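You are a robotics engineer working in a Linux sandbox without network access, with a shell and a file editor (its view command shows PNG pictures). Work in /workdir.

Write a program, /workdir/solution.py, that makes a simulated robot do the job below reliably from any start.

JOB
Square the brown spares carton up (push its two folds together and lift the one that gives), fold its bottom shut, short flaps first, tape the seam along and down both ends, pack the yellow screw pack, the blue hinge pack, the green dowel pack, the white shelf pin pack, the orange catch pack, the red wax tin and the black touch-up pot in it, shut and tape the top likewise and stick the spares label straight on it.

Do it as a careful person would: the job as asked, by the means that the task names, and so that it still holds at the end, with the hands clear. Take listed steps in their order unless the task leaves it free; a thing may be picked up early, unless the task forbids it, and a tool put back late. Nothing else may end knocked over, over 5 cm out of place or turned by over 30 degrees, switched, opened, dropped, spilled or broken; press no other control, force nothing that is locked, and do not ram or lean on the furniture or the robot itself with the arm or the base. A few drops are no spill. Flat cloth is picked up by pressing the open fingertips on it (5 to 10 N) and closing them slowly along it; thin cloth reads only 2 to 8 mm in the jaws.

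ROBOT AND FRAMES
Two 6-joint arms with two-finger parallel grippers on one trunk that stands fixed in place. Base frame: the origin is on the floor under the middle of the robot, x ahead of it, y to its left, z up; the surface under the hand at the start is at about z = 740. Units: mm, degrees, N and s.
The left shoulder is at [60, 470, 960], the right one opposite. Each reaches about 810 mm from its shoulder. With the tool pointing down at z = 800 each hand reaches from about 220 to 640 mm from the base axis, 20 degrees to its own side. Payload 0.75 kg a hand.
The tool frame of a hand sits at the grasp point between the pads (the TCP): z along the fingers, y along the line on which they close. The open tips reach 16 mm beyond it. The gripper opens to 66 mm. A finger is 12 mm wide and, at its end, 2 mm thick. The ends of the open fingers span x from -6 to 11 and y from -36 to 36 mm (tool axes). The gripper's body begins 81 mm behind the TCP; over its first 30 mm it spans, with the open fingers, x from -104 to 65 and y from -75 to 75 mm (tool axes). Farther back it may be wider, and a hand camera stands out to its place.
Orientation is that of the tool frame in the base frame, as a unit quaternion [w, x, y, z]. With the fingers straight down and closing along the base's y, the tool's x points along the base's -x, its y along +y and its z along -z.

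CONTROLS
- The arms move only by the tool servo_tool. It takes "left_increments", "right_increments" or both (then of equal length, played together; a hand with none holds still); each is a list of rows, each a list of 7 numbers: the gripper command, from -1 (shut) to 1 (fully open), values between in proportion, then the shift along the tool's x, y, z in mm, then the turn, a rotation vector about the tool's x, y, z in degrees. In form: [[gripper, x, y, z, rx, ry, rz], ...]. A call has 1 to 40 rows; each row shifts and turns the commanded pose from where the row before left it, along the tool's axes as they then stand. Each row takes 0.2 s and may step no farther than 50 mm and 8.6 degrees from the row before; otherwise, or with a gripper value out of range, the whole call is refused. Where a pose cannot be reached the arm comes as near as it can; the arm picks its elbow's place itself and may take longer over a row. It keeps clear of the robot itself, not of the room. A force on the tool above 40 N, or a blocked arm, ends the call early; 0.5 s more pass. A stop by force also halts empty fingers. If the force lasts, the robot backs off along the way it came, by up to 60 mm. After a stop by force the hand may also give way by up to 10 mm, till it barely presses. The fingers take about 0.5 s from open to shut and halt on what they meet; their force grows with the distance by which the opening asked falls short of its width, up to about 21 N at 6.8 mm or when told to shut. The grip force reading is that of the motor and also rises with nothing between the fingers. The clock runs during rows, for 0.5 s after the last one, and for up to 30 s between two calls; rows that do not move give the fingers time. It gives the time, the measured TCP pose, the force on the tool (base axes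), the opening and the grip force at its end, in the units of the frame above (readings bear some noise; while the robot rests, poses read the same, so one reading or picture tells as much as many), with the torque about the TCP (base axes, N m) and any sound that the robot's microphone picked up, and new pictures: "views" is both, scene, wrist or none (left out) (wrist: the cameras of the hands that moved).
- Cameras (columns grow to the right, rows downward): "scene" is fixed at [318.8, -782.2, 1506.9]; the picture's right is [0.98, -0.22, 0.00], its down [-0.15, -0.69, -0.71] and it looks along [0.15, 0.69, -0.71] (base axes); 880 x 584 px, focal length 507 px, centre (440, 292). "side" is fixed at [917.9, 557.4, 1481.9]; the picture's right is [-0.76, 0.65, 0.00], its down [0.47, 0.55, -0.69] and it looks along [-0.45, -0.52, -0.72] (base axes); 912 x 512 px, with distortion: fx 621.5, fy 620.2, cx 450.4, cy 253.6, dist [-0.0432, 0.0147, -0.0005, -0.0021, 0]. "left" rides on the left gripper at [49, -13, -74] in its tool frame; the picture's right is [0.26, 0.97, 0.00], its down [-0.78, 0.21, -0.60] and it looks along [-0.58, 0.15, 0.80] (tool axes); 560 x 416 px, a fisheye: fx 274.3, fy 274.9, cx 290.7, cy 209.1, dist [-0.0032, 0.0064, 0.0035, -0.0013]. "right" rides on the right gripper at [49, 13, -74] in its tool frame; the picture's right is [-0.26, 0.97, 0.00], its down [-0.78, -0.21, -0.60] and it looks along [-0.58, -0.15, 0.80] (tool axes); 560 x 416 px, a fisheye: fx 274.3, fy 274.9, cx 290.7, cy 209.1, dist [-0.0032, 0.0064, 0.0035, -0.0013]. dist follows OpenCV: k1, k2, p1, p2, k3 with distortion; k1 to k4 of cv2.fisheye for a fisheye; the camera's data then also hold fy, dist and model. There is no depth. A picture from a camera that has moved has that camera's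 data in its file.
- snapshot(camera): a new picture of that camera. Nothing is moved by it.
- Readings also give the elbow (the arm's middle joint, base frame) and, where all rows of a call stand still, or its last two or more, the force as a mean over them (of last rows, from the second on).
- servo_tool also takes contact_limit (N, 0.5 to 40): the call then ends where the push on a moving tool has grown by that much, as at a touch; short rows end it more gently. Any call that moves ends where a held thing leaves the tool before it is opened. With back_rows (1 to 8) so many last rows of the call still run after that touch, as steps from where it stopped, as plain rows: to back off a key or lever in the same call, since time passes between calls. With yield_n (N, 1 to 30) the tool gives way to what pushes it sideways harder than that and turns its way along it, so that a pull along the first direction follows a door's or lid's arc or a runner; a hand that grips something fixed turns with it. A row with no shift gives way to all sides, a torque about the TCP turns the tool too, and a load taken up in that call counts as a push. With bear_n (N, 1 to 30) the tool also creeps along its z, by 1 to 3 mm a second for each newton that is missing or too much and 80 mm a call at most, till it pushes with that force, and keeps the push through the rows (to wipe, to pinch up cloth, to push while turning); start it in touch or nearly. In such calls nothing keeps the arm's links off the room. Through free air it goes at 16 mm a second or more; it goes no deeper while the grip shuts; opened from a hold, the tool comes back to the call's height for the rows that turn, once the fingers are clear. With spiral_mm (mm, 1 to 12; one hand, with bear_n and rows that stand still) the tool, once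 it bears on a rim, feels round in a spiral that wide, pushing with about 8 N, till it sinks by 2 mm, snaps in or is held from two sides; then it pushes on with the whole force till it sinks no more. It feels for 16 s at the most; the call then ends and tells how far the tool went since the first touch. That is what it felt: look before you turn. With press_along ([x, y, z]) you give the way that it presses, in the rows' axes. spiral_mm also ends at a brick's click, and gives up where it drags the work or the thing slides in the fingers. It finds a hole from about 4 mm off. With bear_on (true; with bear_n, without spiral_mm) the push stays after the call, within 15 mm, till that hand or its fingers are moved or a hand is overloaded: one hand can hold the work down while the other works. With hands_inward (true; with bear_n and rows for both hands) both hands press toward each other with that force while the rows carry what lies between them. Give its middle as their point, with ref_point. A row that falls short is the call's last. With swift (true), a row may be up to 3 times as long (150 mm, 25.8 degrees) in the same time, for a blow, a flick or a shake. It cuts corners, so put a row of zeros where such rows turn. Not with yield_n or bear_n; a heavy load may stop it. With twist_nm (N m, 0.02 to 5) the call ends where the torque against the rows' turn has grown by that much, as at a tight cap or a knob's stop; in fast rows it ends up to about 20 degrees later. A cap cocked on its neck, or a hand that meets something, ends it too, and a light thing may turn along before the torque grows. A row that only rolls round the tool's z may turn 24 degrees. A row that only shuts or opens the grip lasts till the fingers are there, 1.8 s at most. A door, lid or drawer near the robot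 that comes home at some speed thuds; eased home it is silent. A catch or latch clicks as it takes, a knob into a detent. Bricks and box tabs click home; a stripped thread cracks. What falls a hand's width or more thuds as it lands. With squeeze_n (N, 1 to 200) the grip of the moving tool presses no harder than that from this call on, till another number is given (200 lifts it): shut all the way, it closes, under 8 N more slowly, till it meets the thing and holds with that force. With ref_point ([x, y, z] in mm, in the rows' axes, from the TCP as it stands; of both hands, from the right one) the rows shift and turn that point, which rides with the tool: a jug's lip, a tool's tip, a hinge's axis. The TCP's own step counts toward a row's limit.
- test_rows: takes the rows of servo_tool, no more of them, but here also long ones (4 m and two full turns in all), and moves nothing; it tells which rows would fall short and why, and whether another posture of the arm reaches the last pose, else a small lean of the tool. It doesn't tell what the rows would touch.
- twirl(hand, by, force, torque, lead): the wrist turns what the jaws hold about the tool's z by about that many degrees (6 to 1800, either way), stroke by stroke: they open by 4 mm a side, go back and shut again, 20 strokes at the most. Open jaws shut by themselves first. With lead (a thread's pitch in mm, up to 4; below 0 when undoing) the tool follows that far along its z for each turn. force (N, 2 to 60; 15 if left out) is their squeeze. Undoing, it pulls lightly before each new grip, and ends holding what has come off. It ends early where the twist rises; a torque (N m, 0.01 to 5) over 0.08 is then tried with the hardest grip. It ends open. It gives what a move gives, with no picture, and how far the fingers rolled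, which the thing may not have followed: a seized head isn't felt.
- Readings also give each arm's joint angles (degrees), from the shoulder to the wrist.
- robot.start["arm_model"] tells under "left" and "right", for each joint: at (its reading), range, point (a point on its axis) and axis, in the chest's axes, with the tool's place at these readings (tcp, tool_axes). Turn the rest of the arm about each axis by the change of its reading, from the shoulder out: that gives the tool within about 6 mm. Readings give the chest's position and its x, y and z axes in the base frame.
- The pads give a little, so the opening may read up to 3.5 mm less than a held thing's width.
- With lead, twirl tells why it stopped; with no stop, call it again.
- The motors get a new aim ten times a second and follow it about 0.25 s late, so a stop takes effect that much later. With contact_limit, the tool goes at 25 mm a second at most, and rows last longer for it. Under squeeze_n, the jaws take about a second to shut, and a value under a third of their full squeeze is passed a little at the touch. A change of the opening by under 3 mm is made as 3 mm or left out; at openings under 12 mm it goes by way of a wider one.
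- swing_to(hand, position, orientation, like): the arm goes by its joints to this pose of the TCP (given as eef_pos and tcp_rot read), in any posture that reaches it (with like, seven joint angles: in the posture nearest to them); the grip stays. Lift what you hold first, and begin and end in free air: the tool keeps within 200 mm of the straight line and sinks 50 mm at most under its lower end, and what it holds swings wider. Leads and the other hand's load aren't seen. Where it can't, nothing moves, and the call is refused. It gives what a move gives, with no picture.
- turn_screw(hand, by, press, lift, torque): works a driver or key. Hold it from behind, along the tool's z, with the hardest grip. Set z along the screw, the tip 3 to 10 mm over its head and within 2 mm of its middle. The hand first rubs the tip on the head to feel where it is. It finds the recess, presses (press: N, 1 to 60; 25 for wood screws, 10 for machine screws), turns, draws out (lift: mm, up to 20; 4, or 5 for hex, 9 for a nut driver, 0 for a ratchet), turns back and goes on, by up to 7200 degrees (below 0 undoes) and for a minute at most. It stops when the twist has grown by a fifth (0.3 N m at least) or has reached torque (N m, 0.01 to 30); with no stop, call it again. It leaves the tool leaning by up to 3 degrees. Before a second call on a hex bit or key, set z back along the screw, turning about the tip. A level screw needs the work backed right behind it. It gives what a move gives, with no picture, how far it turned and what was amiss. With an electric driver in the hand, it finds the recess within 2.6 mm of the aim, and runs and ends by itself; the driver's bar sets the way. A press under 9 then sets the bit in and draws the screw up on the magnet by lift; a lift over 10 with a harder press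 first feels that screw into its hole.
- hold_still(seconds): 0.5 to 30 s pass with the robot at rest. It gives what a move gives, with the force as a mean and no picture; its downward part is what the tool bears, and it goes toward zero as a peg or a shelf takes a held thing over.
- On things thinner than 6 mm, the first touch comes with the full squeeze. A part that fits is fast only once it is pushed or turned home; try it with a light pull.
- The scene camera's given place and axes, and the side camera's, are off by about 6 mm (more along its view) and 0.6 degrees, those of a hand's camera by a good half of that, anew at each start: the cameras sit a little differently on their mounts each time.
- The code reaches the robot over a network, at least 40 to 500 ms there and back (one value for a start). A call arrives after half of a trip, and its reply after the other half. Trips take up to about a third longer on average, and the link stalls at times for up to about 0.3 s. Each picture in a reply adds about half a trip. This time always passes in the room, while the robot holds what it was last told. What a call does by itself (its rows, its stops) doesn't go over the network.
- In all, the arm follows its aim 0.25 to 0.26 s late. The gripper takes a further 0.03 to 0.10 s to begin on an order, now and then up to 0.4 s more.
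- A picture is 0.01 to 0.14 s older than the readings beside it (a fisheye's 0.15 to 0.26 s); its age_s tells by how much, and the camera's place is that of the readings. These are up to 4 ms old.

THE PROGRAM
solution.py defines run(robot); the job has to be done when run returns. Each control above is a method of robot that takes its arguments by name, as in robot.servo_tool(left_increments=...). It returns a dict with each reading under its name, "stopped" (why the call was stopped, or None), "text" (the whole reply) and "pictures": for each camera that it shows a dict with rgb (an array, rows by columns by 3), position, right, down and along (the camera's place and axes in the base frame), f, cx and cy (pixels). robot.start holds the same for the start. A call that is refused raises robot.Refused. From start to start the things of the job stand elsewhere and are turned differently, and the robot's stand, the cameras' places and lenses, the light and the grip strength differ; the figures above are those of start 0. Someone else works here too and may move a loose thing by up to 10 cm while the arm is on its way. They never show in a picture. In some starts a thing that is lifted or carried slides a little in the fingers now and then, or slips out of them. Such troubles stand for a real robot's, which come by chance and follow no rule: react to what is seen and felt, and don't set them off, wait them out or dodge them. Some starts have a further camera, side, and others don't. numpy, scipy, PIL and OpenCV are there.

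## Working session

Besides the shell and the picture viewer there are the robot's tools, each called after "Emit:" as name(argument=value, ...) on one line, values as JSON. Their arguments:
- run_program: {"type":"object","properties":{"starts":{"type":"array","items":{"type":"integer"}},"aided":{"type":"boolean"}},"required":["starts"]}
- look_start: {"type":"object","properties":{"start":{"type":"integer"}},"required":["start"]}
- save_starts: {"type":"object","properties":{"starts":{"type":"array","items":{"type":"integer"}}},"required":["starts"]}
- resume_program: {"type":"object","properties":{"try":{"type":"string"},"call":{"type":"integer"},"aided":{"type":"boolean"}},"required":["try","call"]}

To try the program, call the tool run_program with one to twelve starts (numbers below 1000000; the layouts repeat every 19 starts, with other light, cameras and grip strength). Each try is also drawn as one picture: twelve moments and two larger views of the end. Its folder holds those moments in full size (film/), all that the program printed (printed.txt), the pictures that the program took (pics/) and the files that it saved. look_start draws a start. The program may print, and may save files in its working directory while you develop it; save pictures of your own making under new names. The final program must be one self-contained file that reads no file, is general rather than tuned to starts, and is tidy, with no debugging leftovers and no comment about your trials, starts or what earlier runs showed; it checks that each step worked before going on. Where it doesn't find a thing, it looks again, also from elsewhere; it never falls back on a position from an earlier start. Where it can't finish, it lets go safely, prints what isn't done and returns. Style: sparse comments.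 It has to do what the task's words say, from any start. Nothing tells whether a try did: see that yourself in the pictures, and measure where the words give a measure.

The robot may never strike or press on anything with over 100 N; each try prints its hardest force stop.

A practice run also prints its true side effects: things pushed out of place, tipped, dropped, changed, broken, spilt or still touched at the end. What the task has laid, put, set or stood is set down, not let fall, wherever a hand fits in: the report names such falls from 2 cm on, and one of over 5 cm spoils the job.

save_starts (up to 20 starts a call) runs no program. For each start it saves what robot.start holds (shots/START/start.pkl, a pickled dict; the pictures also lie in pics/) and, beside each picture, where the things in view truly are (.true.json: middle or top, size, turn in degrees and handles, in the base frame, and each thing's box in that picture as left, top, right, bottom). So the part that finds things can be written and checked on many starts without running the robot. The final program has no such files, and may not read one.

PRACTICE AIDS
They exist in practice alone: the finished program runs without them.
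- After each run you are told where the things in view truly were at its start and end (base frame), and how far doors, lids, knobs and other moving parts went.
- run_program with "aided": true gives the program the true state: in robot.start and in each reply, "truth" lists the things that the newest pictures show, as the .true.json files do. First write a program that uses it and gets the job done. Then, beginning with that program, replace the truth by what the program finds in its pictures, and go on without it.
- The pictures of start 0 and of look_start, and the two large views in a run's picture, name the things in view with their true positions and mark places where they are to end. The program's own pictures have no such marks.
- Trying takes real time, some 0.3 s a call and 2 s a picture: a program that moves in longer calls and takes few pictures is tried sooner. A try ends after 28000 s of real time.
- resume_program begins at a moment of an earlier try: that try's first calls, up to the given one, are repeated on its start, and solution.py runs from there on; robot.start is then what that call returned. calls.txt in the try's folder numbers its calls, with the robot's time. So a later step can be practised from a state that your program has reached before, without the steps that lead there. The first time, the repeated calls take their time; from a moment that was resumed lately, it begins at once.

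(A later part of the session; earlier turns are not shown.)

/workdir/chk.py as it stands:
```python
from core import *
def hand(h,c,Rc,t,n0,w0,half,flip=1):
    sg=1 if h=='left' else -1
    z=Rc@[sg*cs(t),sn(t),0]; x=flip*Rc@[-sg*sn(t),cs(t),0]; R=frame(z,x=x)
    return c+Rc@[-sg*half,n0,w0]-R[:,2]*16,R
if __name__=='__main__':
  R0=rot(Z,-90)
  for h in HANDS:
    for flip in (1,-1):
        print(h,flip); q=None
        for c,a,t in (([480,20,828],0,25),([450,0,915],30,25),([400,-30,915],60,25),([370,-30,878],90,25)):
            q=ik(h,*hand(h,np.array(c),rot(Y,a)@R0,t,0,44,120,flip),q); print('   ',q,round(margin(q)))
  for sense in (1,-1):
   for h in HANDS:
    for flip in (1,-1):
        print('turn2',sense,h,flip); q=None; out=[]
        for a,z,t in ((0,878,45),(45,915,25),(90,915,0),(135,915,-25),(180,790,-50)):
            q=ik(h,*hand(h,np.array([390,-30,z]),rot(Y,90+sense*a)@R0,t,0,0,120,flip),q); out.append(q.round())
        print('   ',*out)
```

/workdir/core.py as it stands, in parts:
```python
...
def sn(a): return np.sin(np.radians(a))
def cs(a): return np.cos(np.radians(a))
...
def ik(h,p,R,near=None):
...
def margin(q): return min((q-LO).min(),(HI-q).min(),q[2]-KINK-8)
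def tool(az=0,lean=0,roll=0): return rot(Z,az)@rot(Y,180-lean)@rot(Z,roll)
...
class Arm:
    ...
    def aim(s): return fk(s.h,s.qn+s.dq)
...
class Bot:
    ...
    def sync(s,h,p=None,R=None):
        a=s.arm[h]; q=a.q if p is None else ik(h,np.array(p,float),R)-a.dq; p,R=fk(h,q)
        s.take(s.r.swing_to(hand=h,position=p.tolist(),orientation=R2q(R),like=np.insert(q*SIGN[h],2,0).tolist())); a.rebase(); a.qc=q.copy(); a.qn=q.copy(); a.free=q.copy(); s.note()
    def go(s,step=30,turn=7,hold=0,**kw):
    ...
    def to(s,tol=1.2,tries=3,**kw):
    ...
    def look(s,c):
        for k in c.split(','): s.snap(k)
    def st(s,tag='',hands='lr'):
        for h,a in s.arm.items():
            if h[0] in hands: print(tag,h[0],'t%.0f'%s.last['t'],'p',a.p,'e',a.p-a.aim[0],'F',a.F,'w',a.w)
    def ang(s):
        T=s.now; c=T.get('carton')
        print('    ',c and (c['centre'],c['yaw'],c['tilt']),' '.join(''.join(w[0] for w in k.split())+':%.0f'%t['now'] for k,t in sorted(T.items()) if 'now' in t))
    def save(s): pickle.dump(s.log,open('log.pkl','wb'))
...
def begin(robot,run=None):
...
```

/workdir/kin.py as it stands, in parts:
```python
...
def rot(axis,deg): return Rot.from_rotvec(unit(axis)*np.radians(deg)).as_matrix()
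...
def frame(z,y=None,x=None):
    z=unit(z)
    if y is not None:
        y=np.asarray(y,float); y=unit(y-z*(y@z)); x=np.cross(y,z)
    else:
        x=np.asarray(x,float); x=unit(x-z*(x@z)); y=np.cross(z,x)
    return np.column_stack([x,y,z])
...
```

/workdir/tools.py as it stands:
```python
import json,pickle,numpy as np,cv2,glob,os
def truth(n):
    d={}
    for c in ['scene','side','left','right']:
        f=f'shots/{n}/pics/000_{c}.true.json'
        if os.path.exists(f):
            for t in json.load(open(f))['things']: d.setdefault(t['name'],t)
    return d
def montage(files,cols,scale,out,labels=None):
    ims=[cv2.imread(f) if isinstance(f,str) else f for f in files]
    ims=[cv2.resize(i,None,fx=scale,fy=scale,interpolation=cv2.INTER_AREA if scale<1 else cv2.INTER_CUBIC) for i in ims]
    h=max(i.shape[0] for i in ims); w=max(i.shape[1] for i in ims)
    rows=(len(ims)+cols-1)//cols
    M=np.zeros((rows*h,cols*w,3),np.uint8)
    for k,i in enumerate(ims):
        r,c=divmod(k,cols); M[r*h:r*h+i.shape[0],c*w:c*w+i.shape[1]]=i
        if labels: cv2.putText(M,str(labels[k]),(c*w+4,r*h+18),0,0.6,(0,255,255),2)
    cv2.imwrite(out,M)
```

```bash
cd /workdir; cat > solution.py <<'E'
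import sys; sys.path.insert(0,'/workdir')
from core import *
from chk import hand
def run(robot):
    b=begin(robot,'026')
    R0=rot(Z,-91); c0=np.array([489,25,828.])
    def both(c,Rc,t,half,F=0,w0=40,g=1): return {h:(*hand(h,np.array(c,float),Rc,t,0,w0,half,-1),g,Rc[:,0]*F*sg) for h,sg in(('left',1),('right',-1))}
    for c,a in (([440,10,915],45),([425,-5,915],60),([410,-20,905],75),([400,-30,895],90)):
        b.go(**both(c,rot(Y,a)@R0,25,126,12),step=6,turn=3,hold=2,views='both'); b.st(); b.ang()
    b.save()
E
```

```text
(no output)
```

Emit:
resume_program(try="runs/026_start0", call=47, aided=true)

```text
start 0: the program ran to its end; ended at 175 s after 4 calls; force stops 0; side effects: sp carton left top is still touched; sp carton back top is still touched; sp carton front bottom is still touched; picture: runs/027_start0/film.png
truly, at the start (base frame, mm): brown spares carton middle [405.0, 20.0, 742.0], turned -95.0 degrees; yellow screw pack middle [386.0, 237.0, 766.0], turned -67.0 degrees; brown spares carton inside top [361.0, 23.0, 828.0], turned -95.0 degrees; blue hinge pack middle [354.0, 331.0, 762.0], turned -74.0 degrees; green dowel pack middle [462.0, 262.0, 769.0], turned -76.0 degrees; white shelf pin pack middle [430.0, 357.0, 764.0], turned -65.0 degrees; orange catch pack middle [538.0, 287.0, 763.0], turned -69.0 degrees; red wax tin middle [511.0, 384.0, 761.0], turned -71.0 degrees; black touch-up pot middle [612.0, 317.0, 769.0], turned -71.0 degrees; spares label middle [436.0, -502.0, 824.0], turned -90.0 degrees; brown spares carton back bottom flap middle [297.0, -141.0, 752.0], turned to 0.0 degrees (shut 90.0, open 0.0); brown spares carton back wall middle [390.0, -150.0, 752.0], turned to 178.0 degrees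 (shut 90.0, open 0.0); brown spares carton front bottom flap middle [312.0, 28.0, 742.0], turned to 0.0 degrees (shut 90.0, open 0.0); brown spares carton right bottom flap middle [297.0, -177.0, 745.0], turned to -0.0 degrees (shut 90.0, open 0.0); brown spares carton left bottom flap middle [319.0, 62.0, 749.0], turned to 0.0 degrees (shut 90.0, open 0.0); brown spares carton right wall middle [387.0, -185.0, 745.0], turned to 2.0 degrees (shut 90.0, open 0.0)
truly, at the end (base frame, mm): brown spares carton middle [300.0, -77.0, 815.0], turned -110.0 degrees; yellow screw pack middle [386.0, 238.0, 766.0], turned -68.0 degrees; brown spares carton inside top [289.0, -92.0, 911.0], turned -110.0 degrees; blue hinge pack middle [354.0, 331.0, 762.0], turned -75.0 degrees; green dowel pack middle [462.0, 262.0, 769.0], turned -77.0 degrees; white shelf pin pack middle [430.0, 357.0, 764.0], turned -66.0 degrees; orange catch pack middle [538.0, 287.0, 763.0], turned -70.0 degrees; red wax tin middle [511.0, 384.0, 761.0], turned -72.0 degrees; black touch-up pot middle [612.0, 317.0, 769.0], turned -72.0 degrees; spares label middle [436.0, -502.0, 824.0], turned -90.0 degrees; brown spares carton left wall middle [379.0, 69.0, 905.0], turned to 131.6 degrees (shut 90.0, open 0.0); brown spares carton left top flap middle [459.0, 47.0, 870.0], turned to 0.6 degrees (shut 90.0, open 0.0); brown spares carton right top flap middle [380.0, -178.0, 828.0], turned to -1.1 degrees (shut 90.0, open 0.0); brown spares carton back wall middle [380.0, -10.0, 953.0], turned to 48.4 degrees (shut 90.0, open 0.0); brown spares carton back top flap middle [462.0, -32.0, 915.0], turned to 1.5 degrees (shut 90.0, open 0.0); brown spares carton left bottom flap middle [300.0, 90.0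, 941.0], turned to 1.3 degrees (shut 90.0, open 0.0)
truly, parts that move: brown spares carton back bottom flap turns from 90 (shut) to 0 (open) degrees: 0 at the start, 0 to 0 on the way, 0 at the end; brown spares carton back wall turns from 90 (shut) to 0 (open) degrees: 178 at the start, 48.4 to 178 on the way, 48.4 at the end; brown spares carton front bottom flap turns from 90 (shut) to 0 (open) degrees: 0 at the start, 0 to 0 on the way, 0 at the end; brown spares carton right bottom flap turns from 90 (shut) to 0 (open) degrees: -0 at the start, -0 to -0 on the way, -0 at the end; brown spares carton left bottom flap turns from 90 (shut) to 0 (open) degrees: 0 at the start, 0 to 1.3 on the way, 1.3 at the end; brown spares carton right wall turns from 90 (shut) to 0 (open) degrees: 2 at the start, 2 to 110.7 on the way, 110.7 at the end; brown spares carton left wall turns from 90 (shut) to 0 (open) degrees: 89.8 at the start, 89.7 to 131.6 on the way, 131.6 at the end; brown spares carton right top flap turns from 90 (shut) to 0 (open) degrees: -0 at the start, -1.3 to -0 on the way, -1.1 at the end
 l t165 p [468.4 149.4 949.4] e [ 3.1 -1.2  3.1] F [-1.1 12.1 -2.8] w 65.9
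 r t165 p [ 455.6 -123.2  950.3] e [-6.1  7.2  0.5] F [ -3.1 -10.9  -4.9] w 65.9
     ([340.0, 12.0, 841.0], -112.0, 44) bw:69 lbf:1 ltf:-0 lw:111 rtf:-0 rw:111
 l t168 p [438.3 112.2 942.2] e [-19.2 -23.4   3.5] F [-8.5  5.6  1.2] w 65.9
 r t168 p [ 434.  -120.4  945.7] e [-21.   25.    2.7] F [-3.3 -1.4 -3.9] w 65.9
     ([328.0, -20.0, 829.0], -120.0, 30) btf:0 bw:50 lbf:1 ltf:-0 lw:130 rtf:-1
 l t171 p [430.4  98.4 923.1] e [-17.2 -22.2   3.6] F [-8.   6.6  1.5] w 65.9
 r t171 p [ 434.4 -135.8  939.5] e [-11.9  24.5  15.3] F [-4.5 -1.9  7.1] w 65.0
     ([329.0, -23.0, 833.0], -122.0, 33) btf:2 bw:52 lbf:1 ltf:-0 lw:128 rtf:-1
 l t174 p [422.5  89.9 903.5] e [-17.5 -20.7   4.2] F [-8.1  6.2  1.6] w 65.9
 r t174 p [ 430.6 -147.5  914.4] e [-9.4 22.8 10.2] F [-0.5 -1.   7.2] w 65.9
     ([300.0, -77.0, 815.0], -110.0, 26) btf:2 bw:48 lbf:1 ltf:1 lw:132 rtf:-1
```

```bash
cd /workdir; cat runs/025_start0/solution.py; cat runs/025_start0/printed.txt | cut -c1-160 | head -12; cat runs/020_start0/solution.py; cat runs/019_start0/solution.py; cat > c2.py <<'E'
from core import *
def pinch(h,c,Rc,t=15,w0=30,d=15,flip=1):
    sg=-1 if h=='left' else 1
    z=Rc@[0,cs(t),-sn(t)]; R=frame(z,y=-flip*Rc[:,0])
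    return np.array(c,float)+Rc@[sg*118.2,-133.5+d,w0],R
if __name__=='__main__':
  R0=rot(Z,-90)
  for h in HANDS:
    for flip in (1,-1):
        print(h,flip); q=None
        for c,a in (([489,25,828],0),([470,10,915],30),([410,0,915],60),([360,0,880],90)):
            q=ik(h,*pinch(h,c,rot(Y,a)@R0,flip=flip),q); print('   ',q,round(margin(q)))
E
python c2.py
```

```text
import sys; sys.path.insert(0,'/workdir')
from core import *
from chk import hand
def run(robot):
    b=begin(robot,'020')
    R0=rot(Z,-91); c0=np.array([489,25,828.])
    def both(c,Rc,t,half,F=0,w0=40,g=1): return {h:(*hand(h,np.array(c,float),Rc,t,0,w0,half,-1),g,Rc[:,0]*F*sg) for h,sg in(('left',1),('right',-1))}
    def path(L): return {h:[w[h] for w in L] for h in HANDS}
    w=both(c0,R0,25,150)
    b.go(left=[(b.L.aim[0]+[-10,0,25],),([290,30,860],),([280,40,990],),([330,230,1000],w["left"][1]),(w['left'][0]+[-30,0,60],w['left'][1],1)],right=[(b.R.aim[0]+[0,-30,30],),(w['right'][0]+[0,-20,40],w['right'][1])])
    b.sync('left'); b.sync('right')
    b.go(**both(c0,R0,25,140),hold=2); b.st()
    b.go(**path([both(c0,R0,25,126),both(c0,R0,25,126,12)]),step=4,hold=2,views='scene'); b.st(); b.ang()
    R1=rot(Z,-90)
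    b.go(**path([both(c0+[0,0,30],R0,25,126,12),both([450,0,915],rot(Y,30)@R1,25,126,12),both([400,-30,920],rot(Y,60)@R1,25,126,12)]),step=12,turn=4,hold=2,views='scene'); b.st(); b.ang()
    b.go(**path([both([380,-30,900],rot(Y,90)@R1,25,126,12),both([380,-30,875],rot(Y,90)@R1,25,126,12)]),step=6,turn=4,hold=2,views='scene'); b.st(); b.ang()
    b.go(**path([both([380,-30,877],rot(Y,90)@R1,25,126),both([380,-30,877],rot(Y,90)@R1,25,150)]),step=6,hold=2,views='scene'); b.st(); b.ang()
    b.save()
 l t146 p [487.2 178.6 868.9] e [ 2.3 -1.   0.9] F [-6.2  2.7  5.3] w 65.9
 r t146 p [ 479.1 -127.3  868.6] e [-0.4  2.1  0.6] F [-5.6 -3.5  5.5] w 65.9
 l t150 p [487.2 167.5 869. ] e [2.5 1.9 1. ] F [-3.7 15.1  1.9] w 65.9
 r t150 p [ 481.6 -117.   870.3] e [ 1.8 -1.6  2.3] F [ -5.4 -17.2   1.4] w 65.9
     ([490.0, 24.0, 742.0], -92.0, 0) lbf:1 ltf:0 lw:90 rbf:-0 rtf:-0 rw:90
 l t155 p [409.1  86.4 950. ] e [-22.2 -24.1   4.2] F [-1.5  1.6 -5.5] w 65.9
 r t155 p [ 412.  -146.8  948.1] e [-19.3  23.7   2.2] F [ 7.4  4.3 -4.9] w 65.9
     ([344.0, 44.0, 742.0], -86.0, 0) btf:0 bw:107 ltf:0 lw:73 rtf:-0 rw:73
 l t159 p [401.9  85.5 894.9] e [-18.1 -25.   13.1] F [ 0.7 -0.9  8.2] w 65.9
 r t159 p [ 413.6 -158.1  889.3] e [-6.4 12.4  7.5] F [ 1.7 -6.9  7.2] w 65.8
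     ([339.0, 74.0, 742.0], -86.0, 0) btf:0 bw:126 ltf:0 lw:54 rtf:-0 rw:54
 l t162 p [420.3 135.  883. ] e [ 0.3  0.5 -0.8] F [ 8.1 -4.2 -5.3] w 65.9
import sys; sys.path.insert(0,'/workdir')
from core import *
def run(robot):
    b=begin(robot,'019')
    u=rot(Z,-95)@X; v=np.cross(Z,u); c=np.array([478,16,740.])
    def Rr(s,z,lean,dv=-30):
        R=frame(-Z*cs(lean)-u*sn(lean),x=-v); return (c+u*s+Z*z+v*dv-R@[0,-33,16],R,1)
    def arc(th,r=160):
        return Rr(120+r*cs(th)+3.5*sn(th),3.5+r*sn(th)-3.5*cs(th),min(14+th*0.6,50+th*0.1))
    def back(a,lo):
        b.go(right=[arc(k) for k in range(a,lo-1,-5)],step=8,hold=2,views='scene'); print('back to',lo,end=''); b.ang()
    back(100,20)
    b.go(right=[arc(k) for k in range(25,106,10)],step=10,hold=2); robot.hold_still(seconds=15); print('held'); back(100,40)
    b.go(right=[arc(k) for k in range(45,126,10)],step=10,hold=2,views='scene'); b.ang(); b.st(); back(120,80); back(75,50)
    b.go(right=[arc(k) for k in range(55,146,10)],step=10,hold=2,views='scene'); b.ang(); b.st(); back(140,90); back(85,60)
    b.save()
import sys; sys.path.insert(0,'/workdir')
from core import *
def run(robot):
    b=begin(robot)
    c=np.array([405,20,740.]); u=rot(Z,-95)@X; v=np.cross(Z,u)
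    def L1(dv,z,s=15,lean=28):
        R=frame(-Z*cs(lean)+v*sn(lean),x=-u); return (c+u*s+Z*z+v*dv-R@[0,-33,16],R,1)
    def L(dv,z,s=20,lean=46):
        R=frame(-Z*cs(lean)+v*sn(lean),x=-u); return (c+u*s+Z*z+v*dv-R@[0,-2,16],R,-1)
    def R2(dv,z,s=190,lean=10):
        R=frame(-Z*cs(lean)+v*sn(lean),x=u); return (c+u*s+Z*z+v*dv-R@[0,33,16],R,1)
    def Rr(s,z,lean,dv=-30):
        R=frame(-Z*cs(lean)-u*sn(lean),x=-v); return (c+u*s+Z*z+v*dv-R@[0,-33,16],R,1)
    def arc(th,r=160):
        return Rr(120+r*cs(th)+3.5*sn(th),3.5+r*sn(th)-3.5*cs(th),min(14+th*0.6,50+th*0.1))
    def S(): b.st(); b.ang(); print('    tip',(b.L.p+b.L.R@[0,-2,16]-c)@np.c_[u,v,Z])
    b.go(left=L1(-145,100,-40,14),right=R2(-145,100,230,14),hold=2)
    b.to(left=L1(-145,7,-40,14),right=R2(-145,8,230,14),hold=2)
    b.to(left=L1(-80,7,-40,14),right=R2(-80,8,230,14),step=5,hold=2)
    b.go(left=[L1(-90,10,-40,14),L1(-90,60)],right=[R2(-90,10,230,14),R2(-90,80,230,14)],hold=2,views='scene')
    t=b.T['carton']; c=np.array([*t['centre'][:2],740.]); u=rot(Z,t['yaw'])@X; v=np.cross(Z,u)
    b.go(left=L(-145,40),right=Rr(298,60,14),hold=2)
    b.to(left=L(-143,10),right=Rr(298,3,14),hold=2,views='left,scene'); S()
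    b.go(left=[L(-132,10),L(-122,0),L(-122,-12)],step=3,hold=2,views='both'); S()
    c=c+v*((np.array(b.T['carton']['centre'])-c)@v)
    b.go(right=[Rr(284,3,14),Rr(282,20,16)],step=3,hold=2,views='both'); S()
    for th in (15,30,45,60,75,90,105):
        b.go(right=[arc(th-8),arc(th)],step=6,hold=2,views='scene'); S()
    b.go(right=[arc(k) for k in (95,85,75,65,55,45)],step=6,hold=2,views='scene'); S()
    b.save()
left 1
    [ -70.2   33.2  120.4  101.1   67.8 -153.2] 22
    [-62.1   9.  101.5  48.9  56.  -85.8] 61
    [-53.   16.1  75.1  12.1  79.9 -54.2] 46
    [-42.7  34.7  51.8 -10.4 104.5 -44.3] 22
left -1
    [-70.2  33.2 120.4 101.1  67.8  26.8] 37
    [-62.1   9.  101.5  48.9  56.   94.2] 61
    [-53.   16.1  75.1  12.1  79.9 125.8] 46
    [-42.7  34.7  51.8 -10.4 104.5 135.7] 22
right 1
    [ 72.7  37.7 109.1 -96.2  68.  145.7] 29
    [ 63.4  12.2  97.1 -48.3  57.8  85.6] 58
    [ 53.   16.1  75.1 -12.1  79.9  54.2] 46
    [ 42.7  34.7  51.8  10.4 104.5  44.3] 22
right -1
    [ 72.7  37.7 109.1 -96.2  68.  -34.3] 32
    [ 63.4  12.2  97.1 -48.3  57.8 -94.4] 58
    [  53.    16.1   75.1  -12.1   79.9 -125.8] 46
    [  42.7   34.7   51.8   10.4  104.5 -135.7] 22
```

```bash
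cd /workdir; cat > solution.py <<'E'
import sys; sys.path.insert(0,'/workdir')
from core import *
from c2 import pinch
def run(robot):
    b=begin(robot,'025')
    R0=rot(Z,-91); c0=np.array([489,25,828.])
    def both(c,Rc,d=15,g=1,w0=30): return {h:(*pinch(h,c,Rc,15,w0,d),g) for h in HANDS}
    w=both(c0,R0,-25)
    for h in HANDS:
        sg=1 if h=='left' else -1
        b.go(**{h:[(b.arm[h].aim[0]+[0,30*sg,120],)]})
        b.sync(h,w[h][0]+[0,30*sg,130],w[h][1])
    b.to(**w,hold=2,views='scene'); b.st(); b.ang()
    b.to(**both(c0,R0),step=8,hold=2,views='left,right'); b.st()
    b.go(**both(c0,R0,g=-1),hold=4,views='scene'); b.st(); b.ang()
    for c,a in (([489,25,850],0),([470,10,915],30),([410,0,915],60),([370,0,900],90),([370,0,882],90)):
        b.go(**both(c,rot(Y,a)@R0,g=-1),step=10,turn=4,hold=2,views='scene'); b.st(); b.ang()
    b.save()
E
```

```text
(no output)
```

Emit:
resume_program(try="runs/025_start0", call=40, aided=true)

```text
start 0: the program ran to its end; ended at 188 s after 19 calls; force stops 0; side effects: sp carton left bottom is still touched; sp carton right bottom is still touched; picture: runs/028_start0/film.png
truly, at the start (base frame, mm): brown spares carton middle [405.0, 20.0, 742.0], turned -95.0 degrees; yellow screw pack middle [386.0, 237.0, 766.0], turned -67.0 degrees; brown spares carton inside top [361.0, 23.0, 828.0], turned -95.0 degrees; blue hinge pack middle [354.0, 331.0, 762.0], turned -74.0 degrees; green dowel pack middle [462.0, 262.0, 769.0], turned -76.0 degrees; white shelf pin pack middle [430.0, 357.0, 764.0], turned -65.0 degrees; orange catch pack middle [538.0, 287.0, 763.0], turned -69.0 degrees; red wax tin middle [511.0, 384.0, 761.0], turned -71.0 degrees; black touch-up pot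 middle [612.0, 317.0, 769.0], turned -71.0 degrees; spares label middle [436.0, -502.0, 824.0], turned -90.0 degrees; brown spares carton back bottom flap middle [297.0, -141.0, 752.0], turned to 0.0 degrees (shut 90.0, open 0.0); brown spares carton back wall middle [390.0, -150.0, 752.0], turned to 178.0 degrees (shut 90.0, open 0.0); brown spares carton front bottom flap middle [312.0, 28.0, 742.0], turned to 0.0 degrees (shut 90.0, open 0.0); brown spares carton right bottom flap middle [297.0, -177.0, 745.0], turned to -0.0 degrees (shut 90.0, open 0.0); brown spares carton left bottom flap middle [319.0, 62.0, 749.0], turned to 0.0 degrees (shut 90.0, open 0.0); brown spares carton right wall middle [387.0, -185.0, 745.0], turned to 2.0 degrees (shut 90.0, open 0.0)
truly, at the end (base frame, mm): brown spares carton middle [286.0, -1.0, 881.0], turned -90.0 degrees; yellow screw pack middle [386.0, 238.0, 766.0], turned -68.0 degrees; brown spares carton inside top [373.0, 0.0, 925.0], turned -90.0 degrees; blue hinge pack middle [354.0, 331.0, 762.0], turned -75.0 degrees; green dowel pack middle [462.0, 262.0, 769.0], turned -77.0 degrees; white shelf pin pack middle [430.0, 357.0, 764.0], turned -66.0 degrees; orange catch pack middle [538.0, 287.0, 763.0], turned -70.0 degrees; red wax tin middle [511.0, 384.0, 761.0], turned -72.0 degrees; black touch-up pot middle [612.0, 317.0, 769.0], turned -72.0 degrees; spares label middle [436.0, -502.0, 824.0], turned -90.0 degrees; brown spares carton right bottom flap middle [373.0, -120.0, 973.0], turned to 0.8 degrees (shut 90.0, open 0.0); brown spares carton left bottom flap middle [374.0, 122.0, 967.0], turned to 1.7 degrees (shut 90.0, open 0.0); brown spares carton right wall middle [373.0, -123.0, 883.0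], turned to 89.9 degrees (shut 90.0, open 0.0); brown spares carton left wall middle [373.0, 121.0, 877.0], turned to 89.9 degrees (shut 90.0, open 0.0); brown spares carton back bottom flap middle [461.0, 1.0, 973.0], turned to -0.4 degrees (shut 90.0, open 0.0); brown spares carton front bottom flap middle [287.0, 2.0, 975.0], turned to 0.1 degrees (shut 90.0, open 0.0)
truly, parts that move: brown spares carton back bottom flap turns from 90 (shut) to 0 (open) degrees: 0 at the start, -0.4 to 0 on the way, -0.4 at the end; brown spares carton back wall turns from 90 (shut) to 0 (open) degrees: 178 at the start, 95.1 to 178 on the way, 95.1 at the end; brown spares carton front bottom flap turns from 90 (shut) to 0 (open) degrees: 0 at the start, 0 to 0.1 on the way, 0.1 at the end; brown spares carton right bottom flap turns from 90 (shut) to 0 (open) degrees: -0 at the start, -0 to 1.3 on the way, 0.8 at the end; brown spares carton left bottom flap turns from 90 (shut) to 0 (open) degrees: 0 at the start, 0 to 3.4 on the way, 1.7 at the end; brown spares carton right wall turns from 90 (shut) to 0 (open) degrees: 2 at the start, 2 to 90.3 on the way, 89.9 at the end; brown spares carton right top flap turns from 90 (shut) to 0 (open) degrees: -0 at the start, -0 to -0 on the way, -0 at the end; brown spares carton left wall turns from 90 (shut) to 0 (open) degrees: 84.9 at the start, 84.9 to 90.3 on the way, 89.9 at the end
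 l t162 p [332.1 145.1 857.8] e [-0.5 -0.8 -0.2] F [0.  7.2 4.8] w 65.9
 r t162 p [328.8 -90.1 857.9] e [ 0.4  0.3 -0.1] F [-1.3 -8.1  4.1] w 65.9
     ([489.0, 32.0, 742.0], -91.0, 0) bbf:-0 fbf:-0 lbf:1 lw:85 rbf:-0 rw:85
 l t170 p [373.4 144.3 857.9] e [ 0.9 -0.9 -0.1] F [ 0.7 -1.5  2.7] w 65.9
 r t170 p [369.2 -90.6 858.9] e [0.8 0.5 0.9] F [-1.3 -0.9  3.5] w 65.9
 l t173 p [375.7 148.2 857.4] e [ 3.1  3.  -0.6] F [ 0.5 -1.4  2.8] w 2.7
 r t173 p [370.6 -91.8 858.1] e [ 2.2 -0.7  0.1] F [-0.8 -1.4  3.4] w 2.7
     ([491.0, 27.0, 742.0], -92.0, 0) bbf:-0 fbf:0 lbf:3 lw:89 rbf:1 rw:89
 l t175 p [373.2 149.2 875.7] e [ 0.7  3.9 -4.3] F [ 3.2 -6.9 -8.1] w 2.6
 r t175 p [369.6 -94.4 874.4] e [ 1.1 -3.2 -5.6] F [ 2.7  8.1 -7. ] w 2.7
     ([489.0, 24.0, 758.0], -92.0, 1) bbf:-0 fbf:0 lbf:1 lw:90 rbf:0 rw:90
 l t179 p [386.2 132.9 996.8] e [ 2.   2.7 -2.4] F [-0.9  1.7 -6.7] w 2.6
 r t179 p [ 382.8 -108.6  998.2] e [ 2.2 -2.5 -3.1] F [-0.9 -2.1 -6.1] w 2.7
     ([427.0, 9.0, 837.0], -91.0, 31) bbf:-0 fbf:0 lbf:2 lw:90 rbf:1 rw:90
 l t182 p [ 378.4  123.6 1031.1] e [0.6 3.3 0.3] F [-8.1 10.8 -5.1] w 2.6
 r t182 p [ 378.1 -119.3 1034.7] e [ 2.4 -3.2  0.3] F [ -8.2 -10.8  -5.2] w 2.7
     ([336.0, -1.0, 872.0], -91.0, 60) bbf:-0 fbf:0 lbf:2 lw:90 rbf:1 rw:90
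 l t186 p [ 402.   123.1 1016.9] e [2.  2.8 0.5] F [-14.   12.8  -6.4] w 2.6
 r t186 p [ 402.3 -119.6 1022. ] e [ 2.3 -3.5  1.5] F [-14.7 -13.2  -7.5] w 2.7
     ([286.0, -2.0, 900.0], -90.0, 90) bbf:-0 fbf:0 lbf:2 lw:90 rbf:0 rw:90
 l t188 p [403.2 123.3 998.4] e [ 3.2  3.1 -0. ] F [ 13.  -10.3   4. ] w 2.6
 r t188 p [ 403.6 -119.1 1001.1] e [ 3.6 -3.  -1.5] F [14.7 11.   4.3] w 2.7
     ([286.0, -1.0, 881.0], -90.0, 91) bbf:-0 fbf:0 lbf:2 lw:90 rbf:1 rw:90
```

```bash
cd /workdir; cat >> c2.py <<'E'
def short(h,c,Rc,th,r=62,lean=22,g=1,end=-1):
    "fingertips on the outside of a short flap folded by th; end=-1 bottom"
    sg=-1 if h=='left' else 1; o=Rc[:,0]*sg; up=Rc[:,1]*end
    p=np.array(c,float)+o*118.2+up*46.5+r*(up*cs(th)-o*sn(th))+2*(o*cs(th)+up*sn(th))
    R=frame(-up*cs(lean)-o*sn(lean),x=-o)
    return p-R@[6*cs(min(th,90)) if th<90 else 0,0,16],R,g
E
cat > solution.py <<'E'
import sys; sys.path.insert(0,'/workdir')
from core import *
from c2 import pinch,short
def run(robot):
    b=begin(robot,'028')
    Rc=rot(Y,90)@rot(Z,-91)
    def both(c,Rc,d=15,g=1,w0=30): return {h:(*pinch(h,c,Rc,15,w0,d),g) for h in HANDS}
    b.go(**both([370,0,876],Rc,g=-1),step=4,hold=2)
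    b.go(**both([370,0,876],Rc,g=0),hold=4)
    b.go(**both([370,0,876],Rc,-25,g=0),step=10,hold=1,views='scene'); b.ang()
    c=np.array([373,0,877.5]); Rc=rot(Y,90)@rot(Z,-90)
    def S(th,out=0,up=0):
        d={h:short(h,c,Rc,th) for h in HANDS}
        return {h:(v[0]+Y*out*(1 if h=='left' else -1)+Z*up,*v[1:]) for h,v in d.items()}
    def path(L): return {h:[w[h] for w in L] for h in HANDS}
    for h in HANDS:
        p,R,g=S(0,30,70)[h]; print(ik(h,p,R)); b.sync(h,p,R)
    b.to(**S(0,15),hold=2); b.st()
    def arc(a,z): b.go(**path([S(k) for k in np.linspace(a,z,int(abs(z-a)/10)+2)[1:]]),step=10,hold=2,views='scene'); print(z,end=''); b.ang()
    arc(0,45); arc(45,90); b.st(); arc(90,20)
    for T in (1,3):
        arc(20,90)
        for i in range(T): robot.hold_still(seconds=30)
        arc(90,30)
    arc(30,135); b.st(); arc(135,60)
    b.save()
E
```

```text
(no output)
```

Emit:
resume_program(try="runs/028_start0", call=59, aided=true)

```text
start 0: the program ran to its end; ended at 359 s after 22 calls; force stops 0; side effects: none; picture: runs/029_start0/film.png
truly, at the start (base frame, mm): brown spares carton middle [405.0, 20.0, 742.0], turned -95.0 degrees; yellow screw pack middle [386.0, 237.0, 766.0], turned -67.0 degrees; brown spares carton inside top [361.0, 23.0, 828.0], turned -95.0 degrees; blue hinge pack middle [354.0, 331.0, 762.0], turned -74.0 degrees; green dowel pack middle [462.0, 262.0, 769.0], turned -76.0 degrees; white shelf pin pack middle [430.0, 357.0, 764.0], turned -65.0 degrees; orange catch pack middle [538.0, 287.0, 763.0], turned -69.0 degrees; red wax tin middle [511.0, 384.0, 761.0], turned -71.0 degrees; black touch-up pot middle [612.0, 317.0, 769.0], turned -71.0 degrees; spares label middle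 [436.0, -502.0, 824.0], turned -90.0 degrees; brown spares carton back bottom flap middle [297.0, -141.0, 752.0], turned to 0.0 degrees (shut 90.0, open 0.0); brown spares carton back wall middle [390.0, -150.0, 752.0], turned to 178.0 degrees (shut 90.0, open 0.0); brown spares carton front bottom flap middle [312.0, 28.0, 742.0], turned to 0.0 degrees (shut 90.0, open 0.0); brown spares carton right bottom flap middle [297.0, -177.0, 745.0], turned to -0.0 degrees (shut 90.0, open 0.0); brown spares carton left bottom flap middle [319.0, 62.0, 749.0], turned to 0.0 degrees (shut 90.0, open 0.0); brown spares carton right wall middle [387.0, -185.0, 745.0], turned to 2.0 degrees (shut 90.0, open 0.0)
truly, at the end (base frame, mm): brown spares carton middle [283.0, 0.0, 876.0], turned -89.0 degrees; yellow screw pack middle [386.0, 238.0, 766.0], turned -68.0 degrees; brown spares carton inside top [370.0, 2.0, 921.0], turned -89.0 degrees; blue hinge pack middle [354.0, 331.0, 762.0], turned -75.0 degrees; green dowel pack middle [462.0, 262.0, 769.0], turned -77.0 degrees; white shelf pin pack middle [430.0, 357.0, 764.0], turned -66.0 degrees; orange catch pack middle [538.0, 287.0, 763.0], turned -70.0 degrees; red wax tin middle [511.0, 384.0, 761.0], turned -72.0 degrees; black touch-up pot middle [612.0, 317.0, 769.0], turned -72.0 degrees; spares label middle [436.0, -502.0, 824.0], turned -90.0 degrees; brown spares carton left bottom flap middle [367.0, 80.0, 938.0], turned to 70.3 degrees (shut 90.0, open 0.0); brown spares carton right bottom flap middle [373.0, -82.0, 938.0], turned to 69.3 degrees (shut 90.0, open 0.0); brown spares carton left wall middle [368.0, 121.0, 876.0], turned to 87.9 degrees (shut 90.0, open 0.0); brown spares carton right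 wall middle [373.0, -123.0, 876.0], turned to 87.9 degrees (shut 90.0, open 0.0); brown spares carton back bottom flap middle [457.0, -2.0, 970.0], turned to -0.4 degrees (shut 90.0, open 0.0); brown spares carton front bottom flap middle [283.0, 0.0, 970.0], turned to 0.1 degrees (shut 90.0, open 0.0)
truly, parts that move: brown spares carton back bottom flap turns from 90 (shut) to 0 (open) degrees: 0 at the start, -0.4 to 0 on the way, -0.4 at the end; brown spares carton back wall turns from 90 (shut) to 0 (open) degrees: 178 at the start, 92.1 to 178 on the way, 92.1 at the end; brown spares carton front bottom flap turns from 90 (shut) to 0 (open) degrees: 0 at the start, 0 to 0.1 on the way, 0.1 at the end; brown spares carton right bottom flap turns from 90 (shut) to 0 (open) degrees: -0 at the start, -0 to 127.6 on the way, 69.3 at the end; brown spares carton left bottom flap turns from 90 (shut) to 0 (open) degrees: 0 at the start, -0.1 to 130.2 on the way, 70.3 at the end; brown spares carton right wall turns from 90 (shut) to 0 (open) degrees: 2 at the start, 2 to 90.3 on the way, 87.9 at the end; brown spares carton right top flap turns from 90 (shut) to 0 (open) degrees: -0 at the start, -0 to -0 on the way, -0 at the end; brown spares carton left wall turns from 90 (shut) to 0 (open) degrees: 84.9 at the start, 84.9 to 90.3 on the way, 87.9 at the end
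     ([288.0, -1.0, 876.0], -90.0, 90) bbf:-0 fbf:0 lbf:-0 lw:89 rbf:1 rw:89
[ -36.7    6.    83.7  -17.9   77.3 -124.8]
[ 36.7   6.   83.7  17.9  77.3 124.8]
 l t204 p [370.9 146.4 996. ] e [-2.1 -0.4 -2.6] F [ 4.5 -2.5  1.8] w 65.6
 r t204 p [ 371.9 -146.9  996.4] e [-1.1 -0.1 -2.1] F [-3.5 -3.8 -2.8] w 65.8
45     ([288.0, -1.0, 876.0], -89.0, 90) bbf:-0 fbf:0 lbf:43 lw:89 rbf:43 rw:89
90     ([288.0, -1.0, 876.0], -89.0, 90) bbf:-0 fbf:0 lbf:85 lw:89 rbf:83 rw:89
 l t210 p [378.5  68.  947.6] e [5.5 5.8 6.7] F [2.2 1.6 7.2] w 65.4
 r t210 p [380.1 -65.6 948.6] e [ 7.1 -3.4  7.7] F [ 2.4 -1.7  6.8] w 65.6
20     ([283.0, -1.0, 876.0], -89.0, 90) bbf:-0 fbf:0 lbf:44 lw:89 rbf:43 rw:89
90     ([286.0, -1.0, 876.0], -89.0, 90) bbf:-0 fbf:0 lbf:86 lw:89 rbf:85 rw:89
30     ([283.0, -1.0, 876.0], -89.0, 90) bbf:-0 fbf:0 lbf:53 lw:88 rbf:52 rw:88
90     ([285.0, 0.0, 876.0], -89.0, 90) bbf:-0 fbf:0 lbf:87 lw:88 rbf:86 rw:88
30     ([283.0, 0.0, 876.0], -89.0, 90) bbf:-0 fbf:0 lbf:54 lw:88 rbf:53 rw:88
135     ([283.0, 0.0, 876.0], -89.0, 90) bw:92 lbf:130 ltf:0 lw:88 rbf:128 rw:88
 l t354 p [371.8  74.  898.7] e [-1.2 -4.9  2.3] F [ 5.4 -8.6  2.1] w 65.6
 r t354 p [372.3 -73.5 901.2] e [-0.7  5.4  4.8] F [3.5 6.5 3.8] w 65.8
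60     ([283.0, 0.0, 876.0], -89.0, 90) bbf:-0 fbf:0 lbf:70 lw:88 rbf:69 rw:88
```

```bash
cd /workdir; cat runs/007_start0/solution.py; for r in 004 005 006; do echo == $r; cut -c1-150 runs/${r}*/printed.txt | tail -12; done; cat runs/006_start0/solution.py; ls runs/007_start0/pics runs/003_start0/pics | head -70 | tr '\n' ' '
```

```text
import sys; sys.path.insert(0,'/workdir')
from dev import *
def run(robot):
    b=Bot(robot); h='right'
    R=tool(2,10)
    b.go(right=[([330,-386,900],R,0.6),([330,-386,820],)],hold=2)
    b.go(right=([338,-386,776],R,0.6),step=10,hold=2,views='both'); b.st(h); tr(b,'tape gun')
    b.go(right=(None,None,-1),hold=5); b.st(h); tr(b,'carton tape')
    N=np.array([586,-378,752.]); G=np.array([338,-386,778.])-N
    def at(a,lean,up=0):
        return (N+rot(rot(Z,2)@Y,a)@G+[6,0,8+up],tool(2,lean))
    for a,l,u in [(15,25,0),(30,35,0),(45,45,0),(60,30,0),(70,20,15),(90,0,60)]:
        print(margin(h,*at(a,l,u)))
        b.go(right=at(a,l,u),step=10,turn=3,hold=2,views='both'); b.st(h); tr(b,'carton tape')
    b.snap('side')
    b.save()
== 004
margin 35.95274616117068
 r t26 p [ 536.9 -309.9  897.7] e [-3.6 -0.3 -2. ] er [0.8 0.6 0.2] F [-12.3  -5.7  -0.7] w 65.9
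margin 31.34695612773737
 r t30 p [ 309.5 -475.8  915.1] e [ 1.6  4.7 -0.2] er [ 1.3  0.1 -0. ] F [6.1 1.2 0.7] w 65.9
margin 59.671144865768824
 r t33 p [ 384.2 -407.9  913.4] e [-4.5  0.2 -1.9] er [ 0.8  0.4 -0. ] F [-6.6 -4.3 -0.7] w 65.9
margin 30.299585698775687
 r t39 p [ 605.8 -234.4 1031.4] e [-2.2 -3.5 -2.1] er [ 0.7  0.7 -0.7] F [-16.5  -7.   -5.8] w 65.9
{'name': 'spares label', 'centre': [436.0, -502.0, 824.0], 'size': [76.0, 114.0, 0.0], 'yaw': -90.0, 'tilt': 0, 'foot_top_z': [823.0, 825.0]}
{'name': 'red carton tape gun', 'centre': [438.0, -363.0, 778.0], 'size': [307.0, 125.0, 58.0], 'yaw': 2.0, 'tilt': 0, 'foot_top_z': [749.0, 807.0], '
{'name': 'label feeder', 'centre': [462.0, -502.0, 786.0], 'size': [120.0, 118.0, 75.0], 'yaw': -90.0, 'tilt': 0, 'foot_top_z': [749.0, 824.0]}
{'name': 'tape gun board', 'centre': [440.0, -432.0, 744.0], 'size': [270.0, 330.0, 9.0], 'yaw': -90.0, 'tilt': 0, 'foot_top_z': [740.0, 749.0]}
== 005
 r t6 p [ 499.8 -498.9 1184.9] e [-5.4 -0.1 -2.9] er [0.5 1.6 0.8] F [-2.  -0.4  1.2] w 0.0
 r t9 p [ 499.6 -501.5 1183.4] e [-5.6 -2.7 -4.4] er [1.  1.7 0.1] F [-3.2 -1.4 -1.3] w 65.9
 r t14 p [ 500.9 -499.  1184.3] e [-4.3 -0.2 -3.5] er [0.9 1.3 0.7] F [-1.4  0.   0.5] w 0.0
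 r t18 p [ 500.4 -501.1 1183.3] e [-4.8 -2.3 -4.5] er [0.7 1.6 0.1] F [-3.2 -2.3 -0.3] w 33.0
== 006
    red carton tape gun:[438.0, -363.0, 778.0] y2.0 t0 h[[345.0, -384.0, 778.0]] | tape gun board:[440.0, -432.0, 744.0] y-90.0 t0
 r t11 p [ 380.8 -380.4  777.3] e [0.8 2.6 3.3] er [ 1.  -0.3 -0.6] F [-1.1 -1.2  3. ] w 23.7
    red carton tape gun:[437.0, -360.0, 778.0] y1.0 t0 h[[344.0, -378.0, 778.0]] | tape gun board:[440.0, -432.0, 744.0] y-90.0 t0
20.9
 r t13 p [ 376.3 -380.9  785.7] e [-3.7  2.1 -4.3] er [ 0.9  0.8 -0.6] F [ 5.3  0.9 -8. ] w 22.9
    red carton tape gun:[433.0, -358.0, 783.0] y3.0 t3 h[[340.0, -380.0, 788.0]] | tape gun board:[440.0, -432.0, 744.0] y-90.0 t0
 r t16 p [ 371.5 -382.3  811.3] e [-8.5  0.7 -8.7] er [ 0.7  1.6 -0.4] F [ 0.1 -0.4 -9.1] w 22.4
    red carton tape gun:[427.0, -356.0, 799.0] y7.0 t12 h[[338.0, -384.0, 818.0]] | tape gun board:[440.0, -432.0, 744.0] y-90.0 t0
 r t19 p [ 371.2 -382.3  859.9] e [ -8.8   0.7 -10.1] er [ 0.7  2.  -0.1] F [ -0.5   0.7 -10.2] w 21.8
    red carton tape gun:[425.0, -357.0, 834.0] y7.0 t24 h[[343.0, -385.0, 873.0]] | tape gun board:[440.0, -432.0, 744.0] y-90.0 t0
 r t22 p [ 372.7 -382.7  938.4] e [ -7.3   0.3 -11.6] er [0.7 2.1 0.2] F [ -0.9   0.6 -10. ] w 21.8
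    red carton tape gun:[422.0, -362.0, 896.0] y6.0 t40 h[[353.0, -386.0, 957.0]] | tape gun board:[440.0, -432.0, 744.0] y-90.0 t0
import sys; sys.path.insert(0,'/workdir')
from dev import *
def run(robot):
    b=Bot(robot); h='right'
    R=tool(2,0)
    b.go(right=([380,-383,900],R,0.6),hold=2); b.st(h); b.snap('scene')
    b.go(right=([380,-383,820],R,0.6),hold=2,views='both'); b.st(h)
    b.go(right=([380,-383,774],R,0.6),step=10,hold=2,views='both'); b.st(h); tr(b,'gun')
    b.go(right=(None,None,-1),hold=5,views='both'); b.st(h); tr(b,'gun'); print(b.last['right_grip_force'])
    for z in (790,820,870,950):
        b.go(right=([380,-383,z],),step=8,hold=2,views='both'); b.st(h); tr(b,'gun')
    b.save()
runs/003_start0/pics: 000_left.json 000_left.png 000_right.json 000_right.png 000_scene.json 000_scene.png 000_side.json 000_side.png 008_right.json 008_right.png 009_scene.json 009_scene.png 011_right.json 011_right.png  runs/007_start0/pics: 000_left.json 000_left.png 000_right.json 000_right.png 000_scene.json 000_scene.png 000_side.json 000_side.png 002_right.json 002_right.png 002_scene.json 002_scene.png 004_right.json 004_right.png 004_scene.json 004_scene.png 005_right.json 005_right.png 005_scene.json 005_scene.png 006_right.json 006_right.png 006_scene.json 006_scene.png 007_right.json 007_right.png 007_scene.json 007_scene.png 008_right.json 008_right.png 008_scene.json 008_scene.png 009_right.json 009_right.png 009_scene.json 009_scene.png 010_side.json 010_side.png 
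```

```bash
cd /workdir; python - <<'E'
from tools import *
a=cv2.imread('runs/004_start0/pics/'+sorted(f for f in os.listdir('runs/004_start0/pics') if f.endswith('right.png'))[-2])
b=cv2.imread('runs/007_start0/pics/010_side.png')
c=cv2.imread('runs/007_start0/pics/000_scene.png')[350:500,345:575]
d=cv2.imread('runs/007_start0/pics/008_scene.png')[200:450,400:700]
print(sorted(f for f in os.listdir('runs/004_start0/pics') if f.endswith('right.png')))
montage([a,cv2.resize(c,None,fx=2.43,fy=2.43,interpolation=cv2.INTER_CUBIC),cv2.resize(d,None,fx=1.66,fy=1.66,interpolation=cv2.INTER_CUBIC),cv2.imread('runs/004_start0/pics/'+sorted(f for f in os.listdir('runs/004_start0/pics') if f.endswith('right.png'))[-5])],2,1,'v/a.png')
E
```

```text
['000_right.png', '009_right.png', '012_right.png', '013_right.png', '015_right.png', '016_right.png', '018_right.png', '019_right.png', '022_right.png']
```

View /workdir/v/a.png

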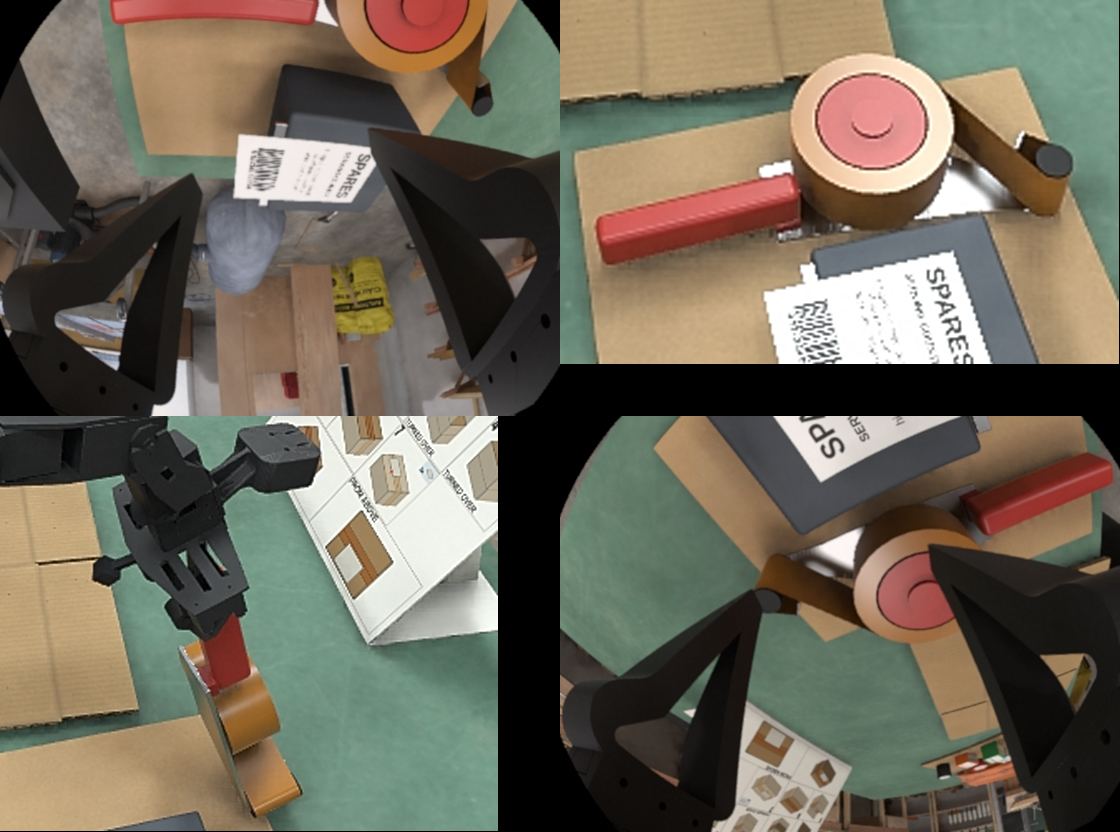

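```bash
cd /workdir; cat > c2.py <<'E'
from core import *
SIDE={'left':-1,'right':1}
def path(L): return {h:[w[h] for w in L] for h in L[0]}
def pinch(h,c,Rc,t=15,w0=30,d=15,flip=1):
    sg=SIDE[h]
    z=Rc@[0,cs(t),-sn(t)]; R=frame(z,y=-flip*Rc[:,0])
    return np.array(c,float)+Rc@[sg*122,-133.5+d,w0],R
class Box:
    "standing carton: o = middle of the plane of the long flaps' creases, a toward the right hand's end"
    def __init__(s,o,az): s.o=np.array(o,float); s.az=az; s.R=rot(Z,az); s.a,s.b=s.R[:,0],s.R[:,1]
    def at(s,*v): return s.o+s.R@np.array(v,float)
def short(h,B,th,r=66,lean=22,side=0,g=1,out=0,up=0):
    o=B.a*SIDE[h]
    p=B.o+o*(122+out)+Z*(up-4)+r*(Z*cs(th)-o*sn(th))+1.7*(o*cs(th)+Z*sn(th))
    R=frame(-Z*cs(lean)-o*sn(lean),x=-o)
    return p-R@[6*cs(min(th,90)),0,16],R,g
def longp(B,sg,th,a,r=76,out=0,up=0): return B.at(a,sg*(87-r*sn(th)+1.7*cs(th)+out),r*cs(th)+1.7*sn(th)+up)
def lean_tool(az,lean,roll=0): return tool(az,lean,roll)
E
cat > solution.py <<'E'
import sys; sys.path.insert(0,'/workdir')
from core import *
from c2 import *
def run(robot):
    b=begin(robot,'028')
    Rc=rot(Y,90)@rot(Z,-90); c=[370,0,876]
    b.go(left=pinch('left',c,Rc),right=pinch('right',c,Rc),step=4,hold=2)
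    b.go(right=(None,None,-0.4),hold=3)
    b.go(right=pinch('right',c,Rc,-20,-10),step=8,turn=4,hold=2)
    b.go(right=(None,None,-1),hold=3)
    def both(c,az,d=15,g=-1): R=rot(Z,az+90)@Rc; return dict(left=(*pinch('left',c,R,15,30,d),g),right=(*pinch('right',c,R,-20,-10,d),g))
    b.go(**path([both([370,0,890],-90),both([370,-30,890],-75),both([370,-60,890],-60),both([370,-100,890],-45)]),step=12,turn=4,hold=1)
    b.go(**both([370,-100,876],-45),step=4,hold=2,views='scene'); b.ang(); b.st()
    b.go(**both([370,-100,876],-45,g=0),hold=3)
    b.go(**both([370,-100,876],-45,-30,0),step=10,hold=1,views='scene'); b.ang()
    B=Box([370,-100,926.5],-45)
    def S(th,**k): return {h:short(h,B,th,**k) for h in HANDS}
    for h in HANDS:
        p,R,g=S(0,out=25,up=65)[h]; print(ik(h,p,R)); b.sync(h,p,R)
    b.to(**S(0,out=15),hold=2); b.st()
    def arc(a,z): b.go(**path([S(k) for k in np.linspace(a,z,int(abs(z-a)/10)+2)[1:]]),step=10,hold=2,views='scene'); print(z,end=''); b.ang()
    arc(0,140); robot.hold_still(seconds=15); arc(140,60)
    b.go(**S(50,up=90),hold=1)
    RL=tool(-45,35); RR=tool(45,30)
    def Lf(th,**k): return (longp(B,1,th,-60,**k)-RL@[0,33*np.sign(RL[:,1]@B.b),16],RL,1)
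    def Rf(th,**k): return (longp(B,-1,th,-25,r=70,**k)-RR@[0,0,16],RR,-1)
    for h,w in (('right',Rf(0,out=25,up=60)),('left',Lf(0,out=15,up=60))): print(ik(h,*w[:2])); b.sync(h,*w[:2])
    b.to(left=Lf(0,out=12),right=Rf(0,out=12),hold=3); b.st()
    for l,r in((10,15),(20,35),(32,55),(45,70)):
        b.go(left=Lf(l),right=Rf(r),step=6,hold=1,views='scene'); b.ang()
    def Ld(z,F=0): return (B.at(-60,0,z)-RL@[0,0,16],RL,1,-Z*F)
    b.go(left=[Ld(30),Ld(12)],right=[Rf(75),Rf(75,out=15,up=40)],step=6,hold=1,views='scene'); b.ang()
    b.go(left=[Ld(2),Ld(2,8)],right=Rf(60,out=70,up=100),step=10,hold=2,views='scene'); b.ang(); b.st()
    b.look('side'); b.save()
E
```

```text
(no output)
```

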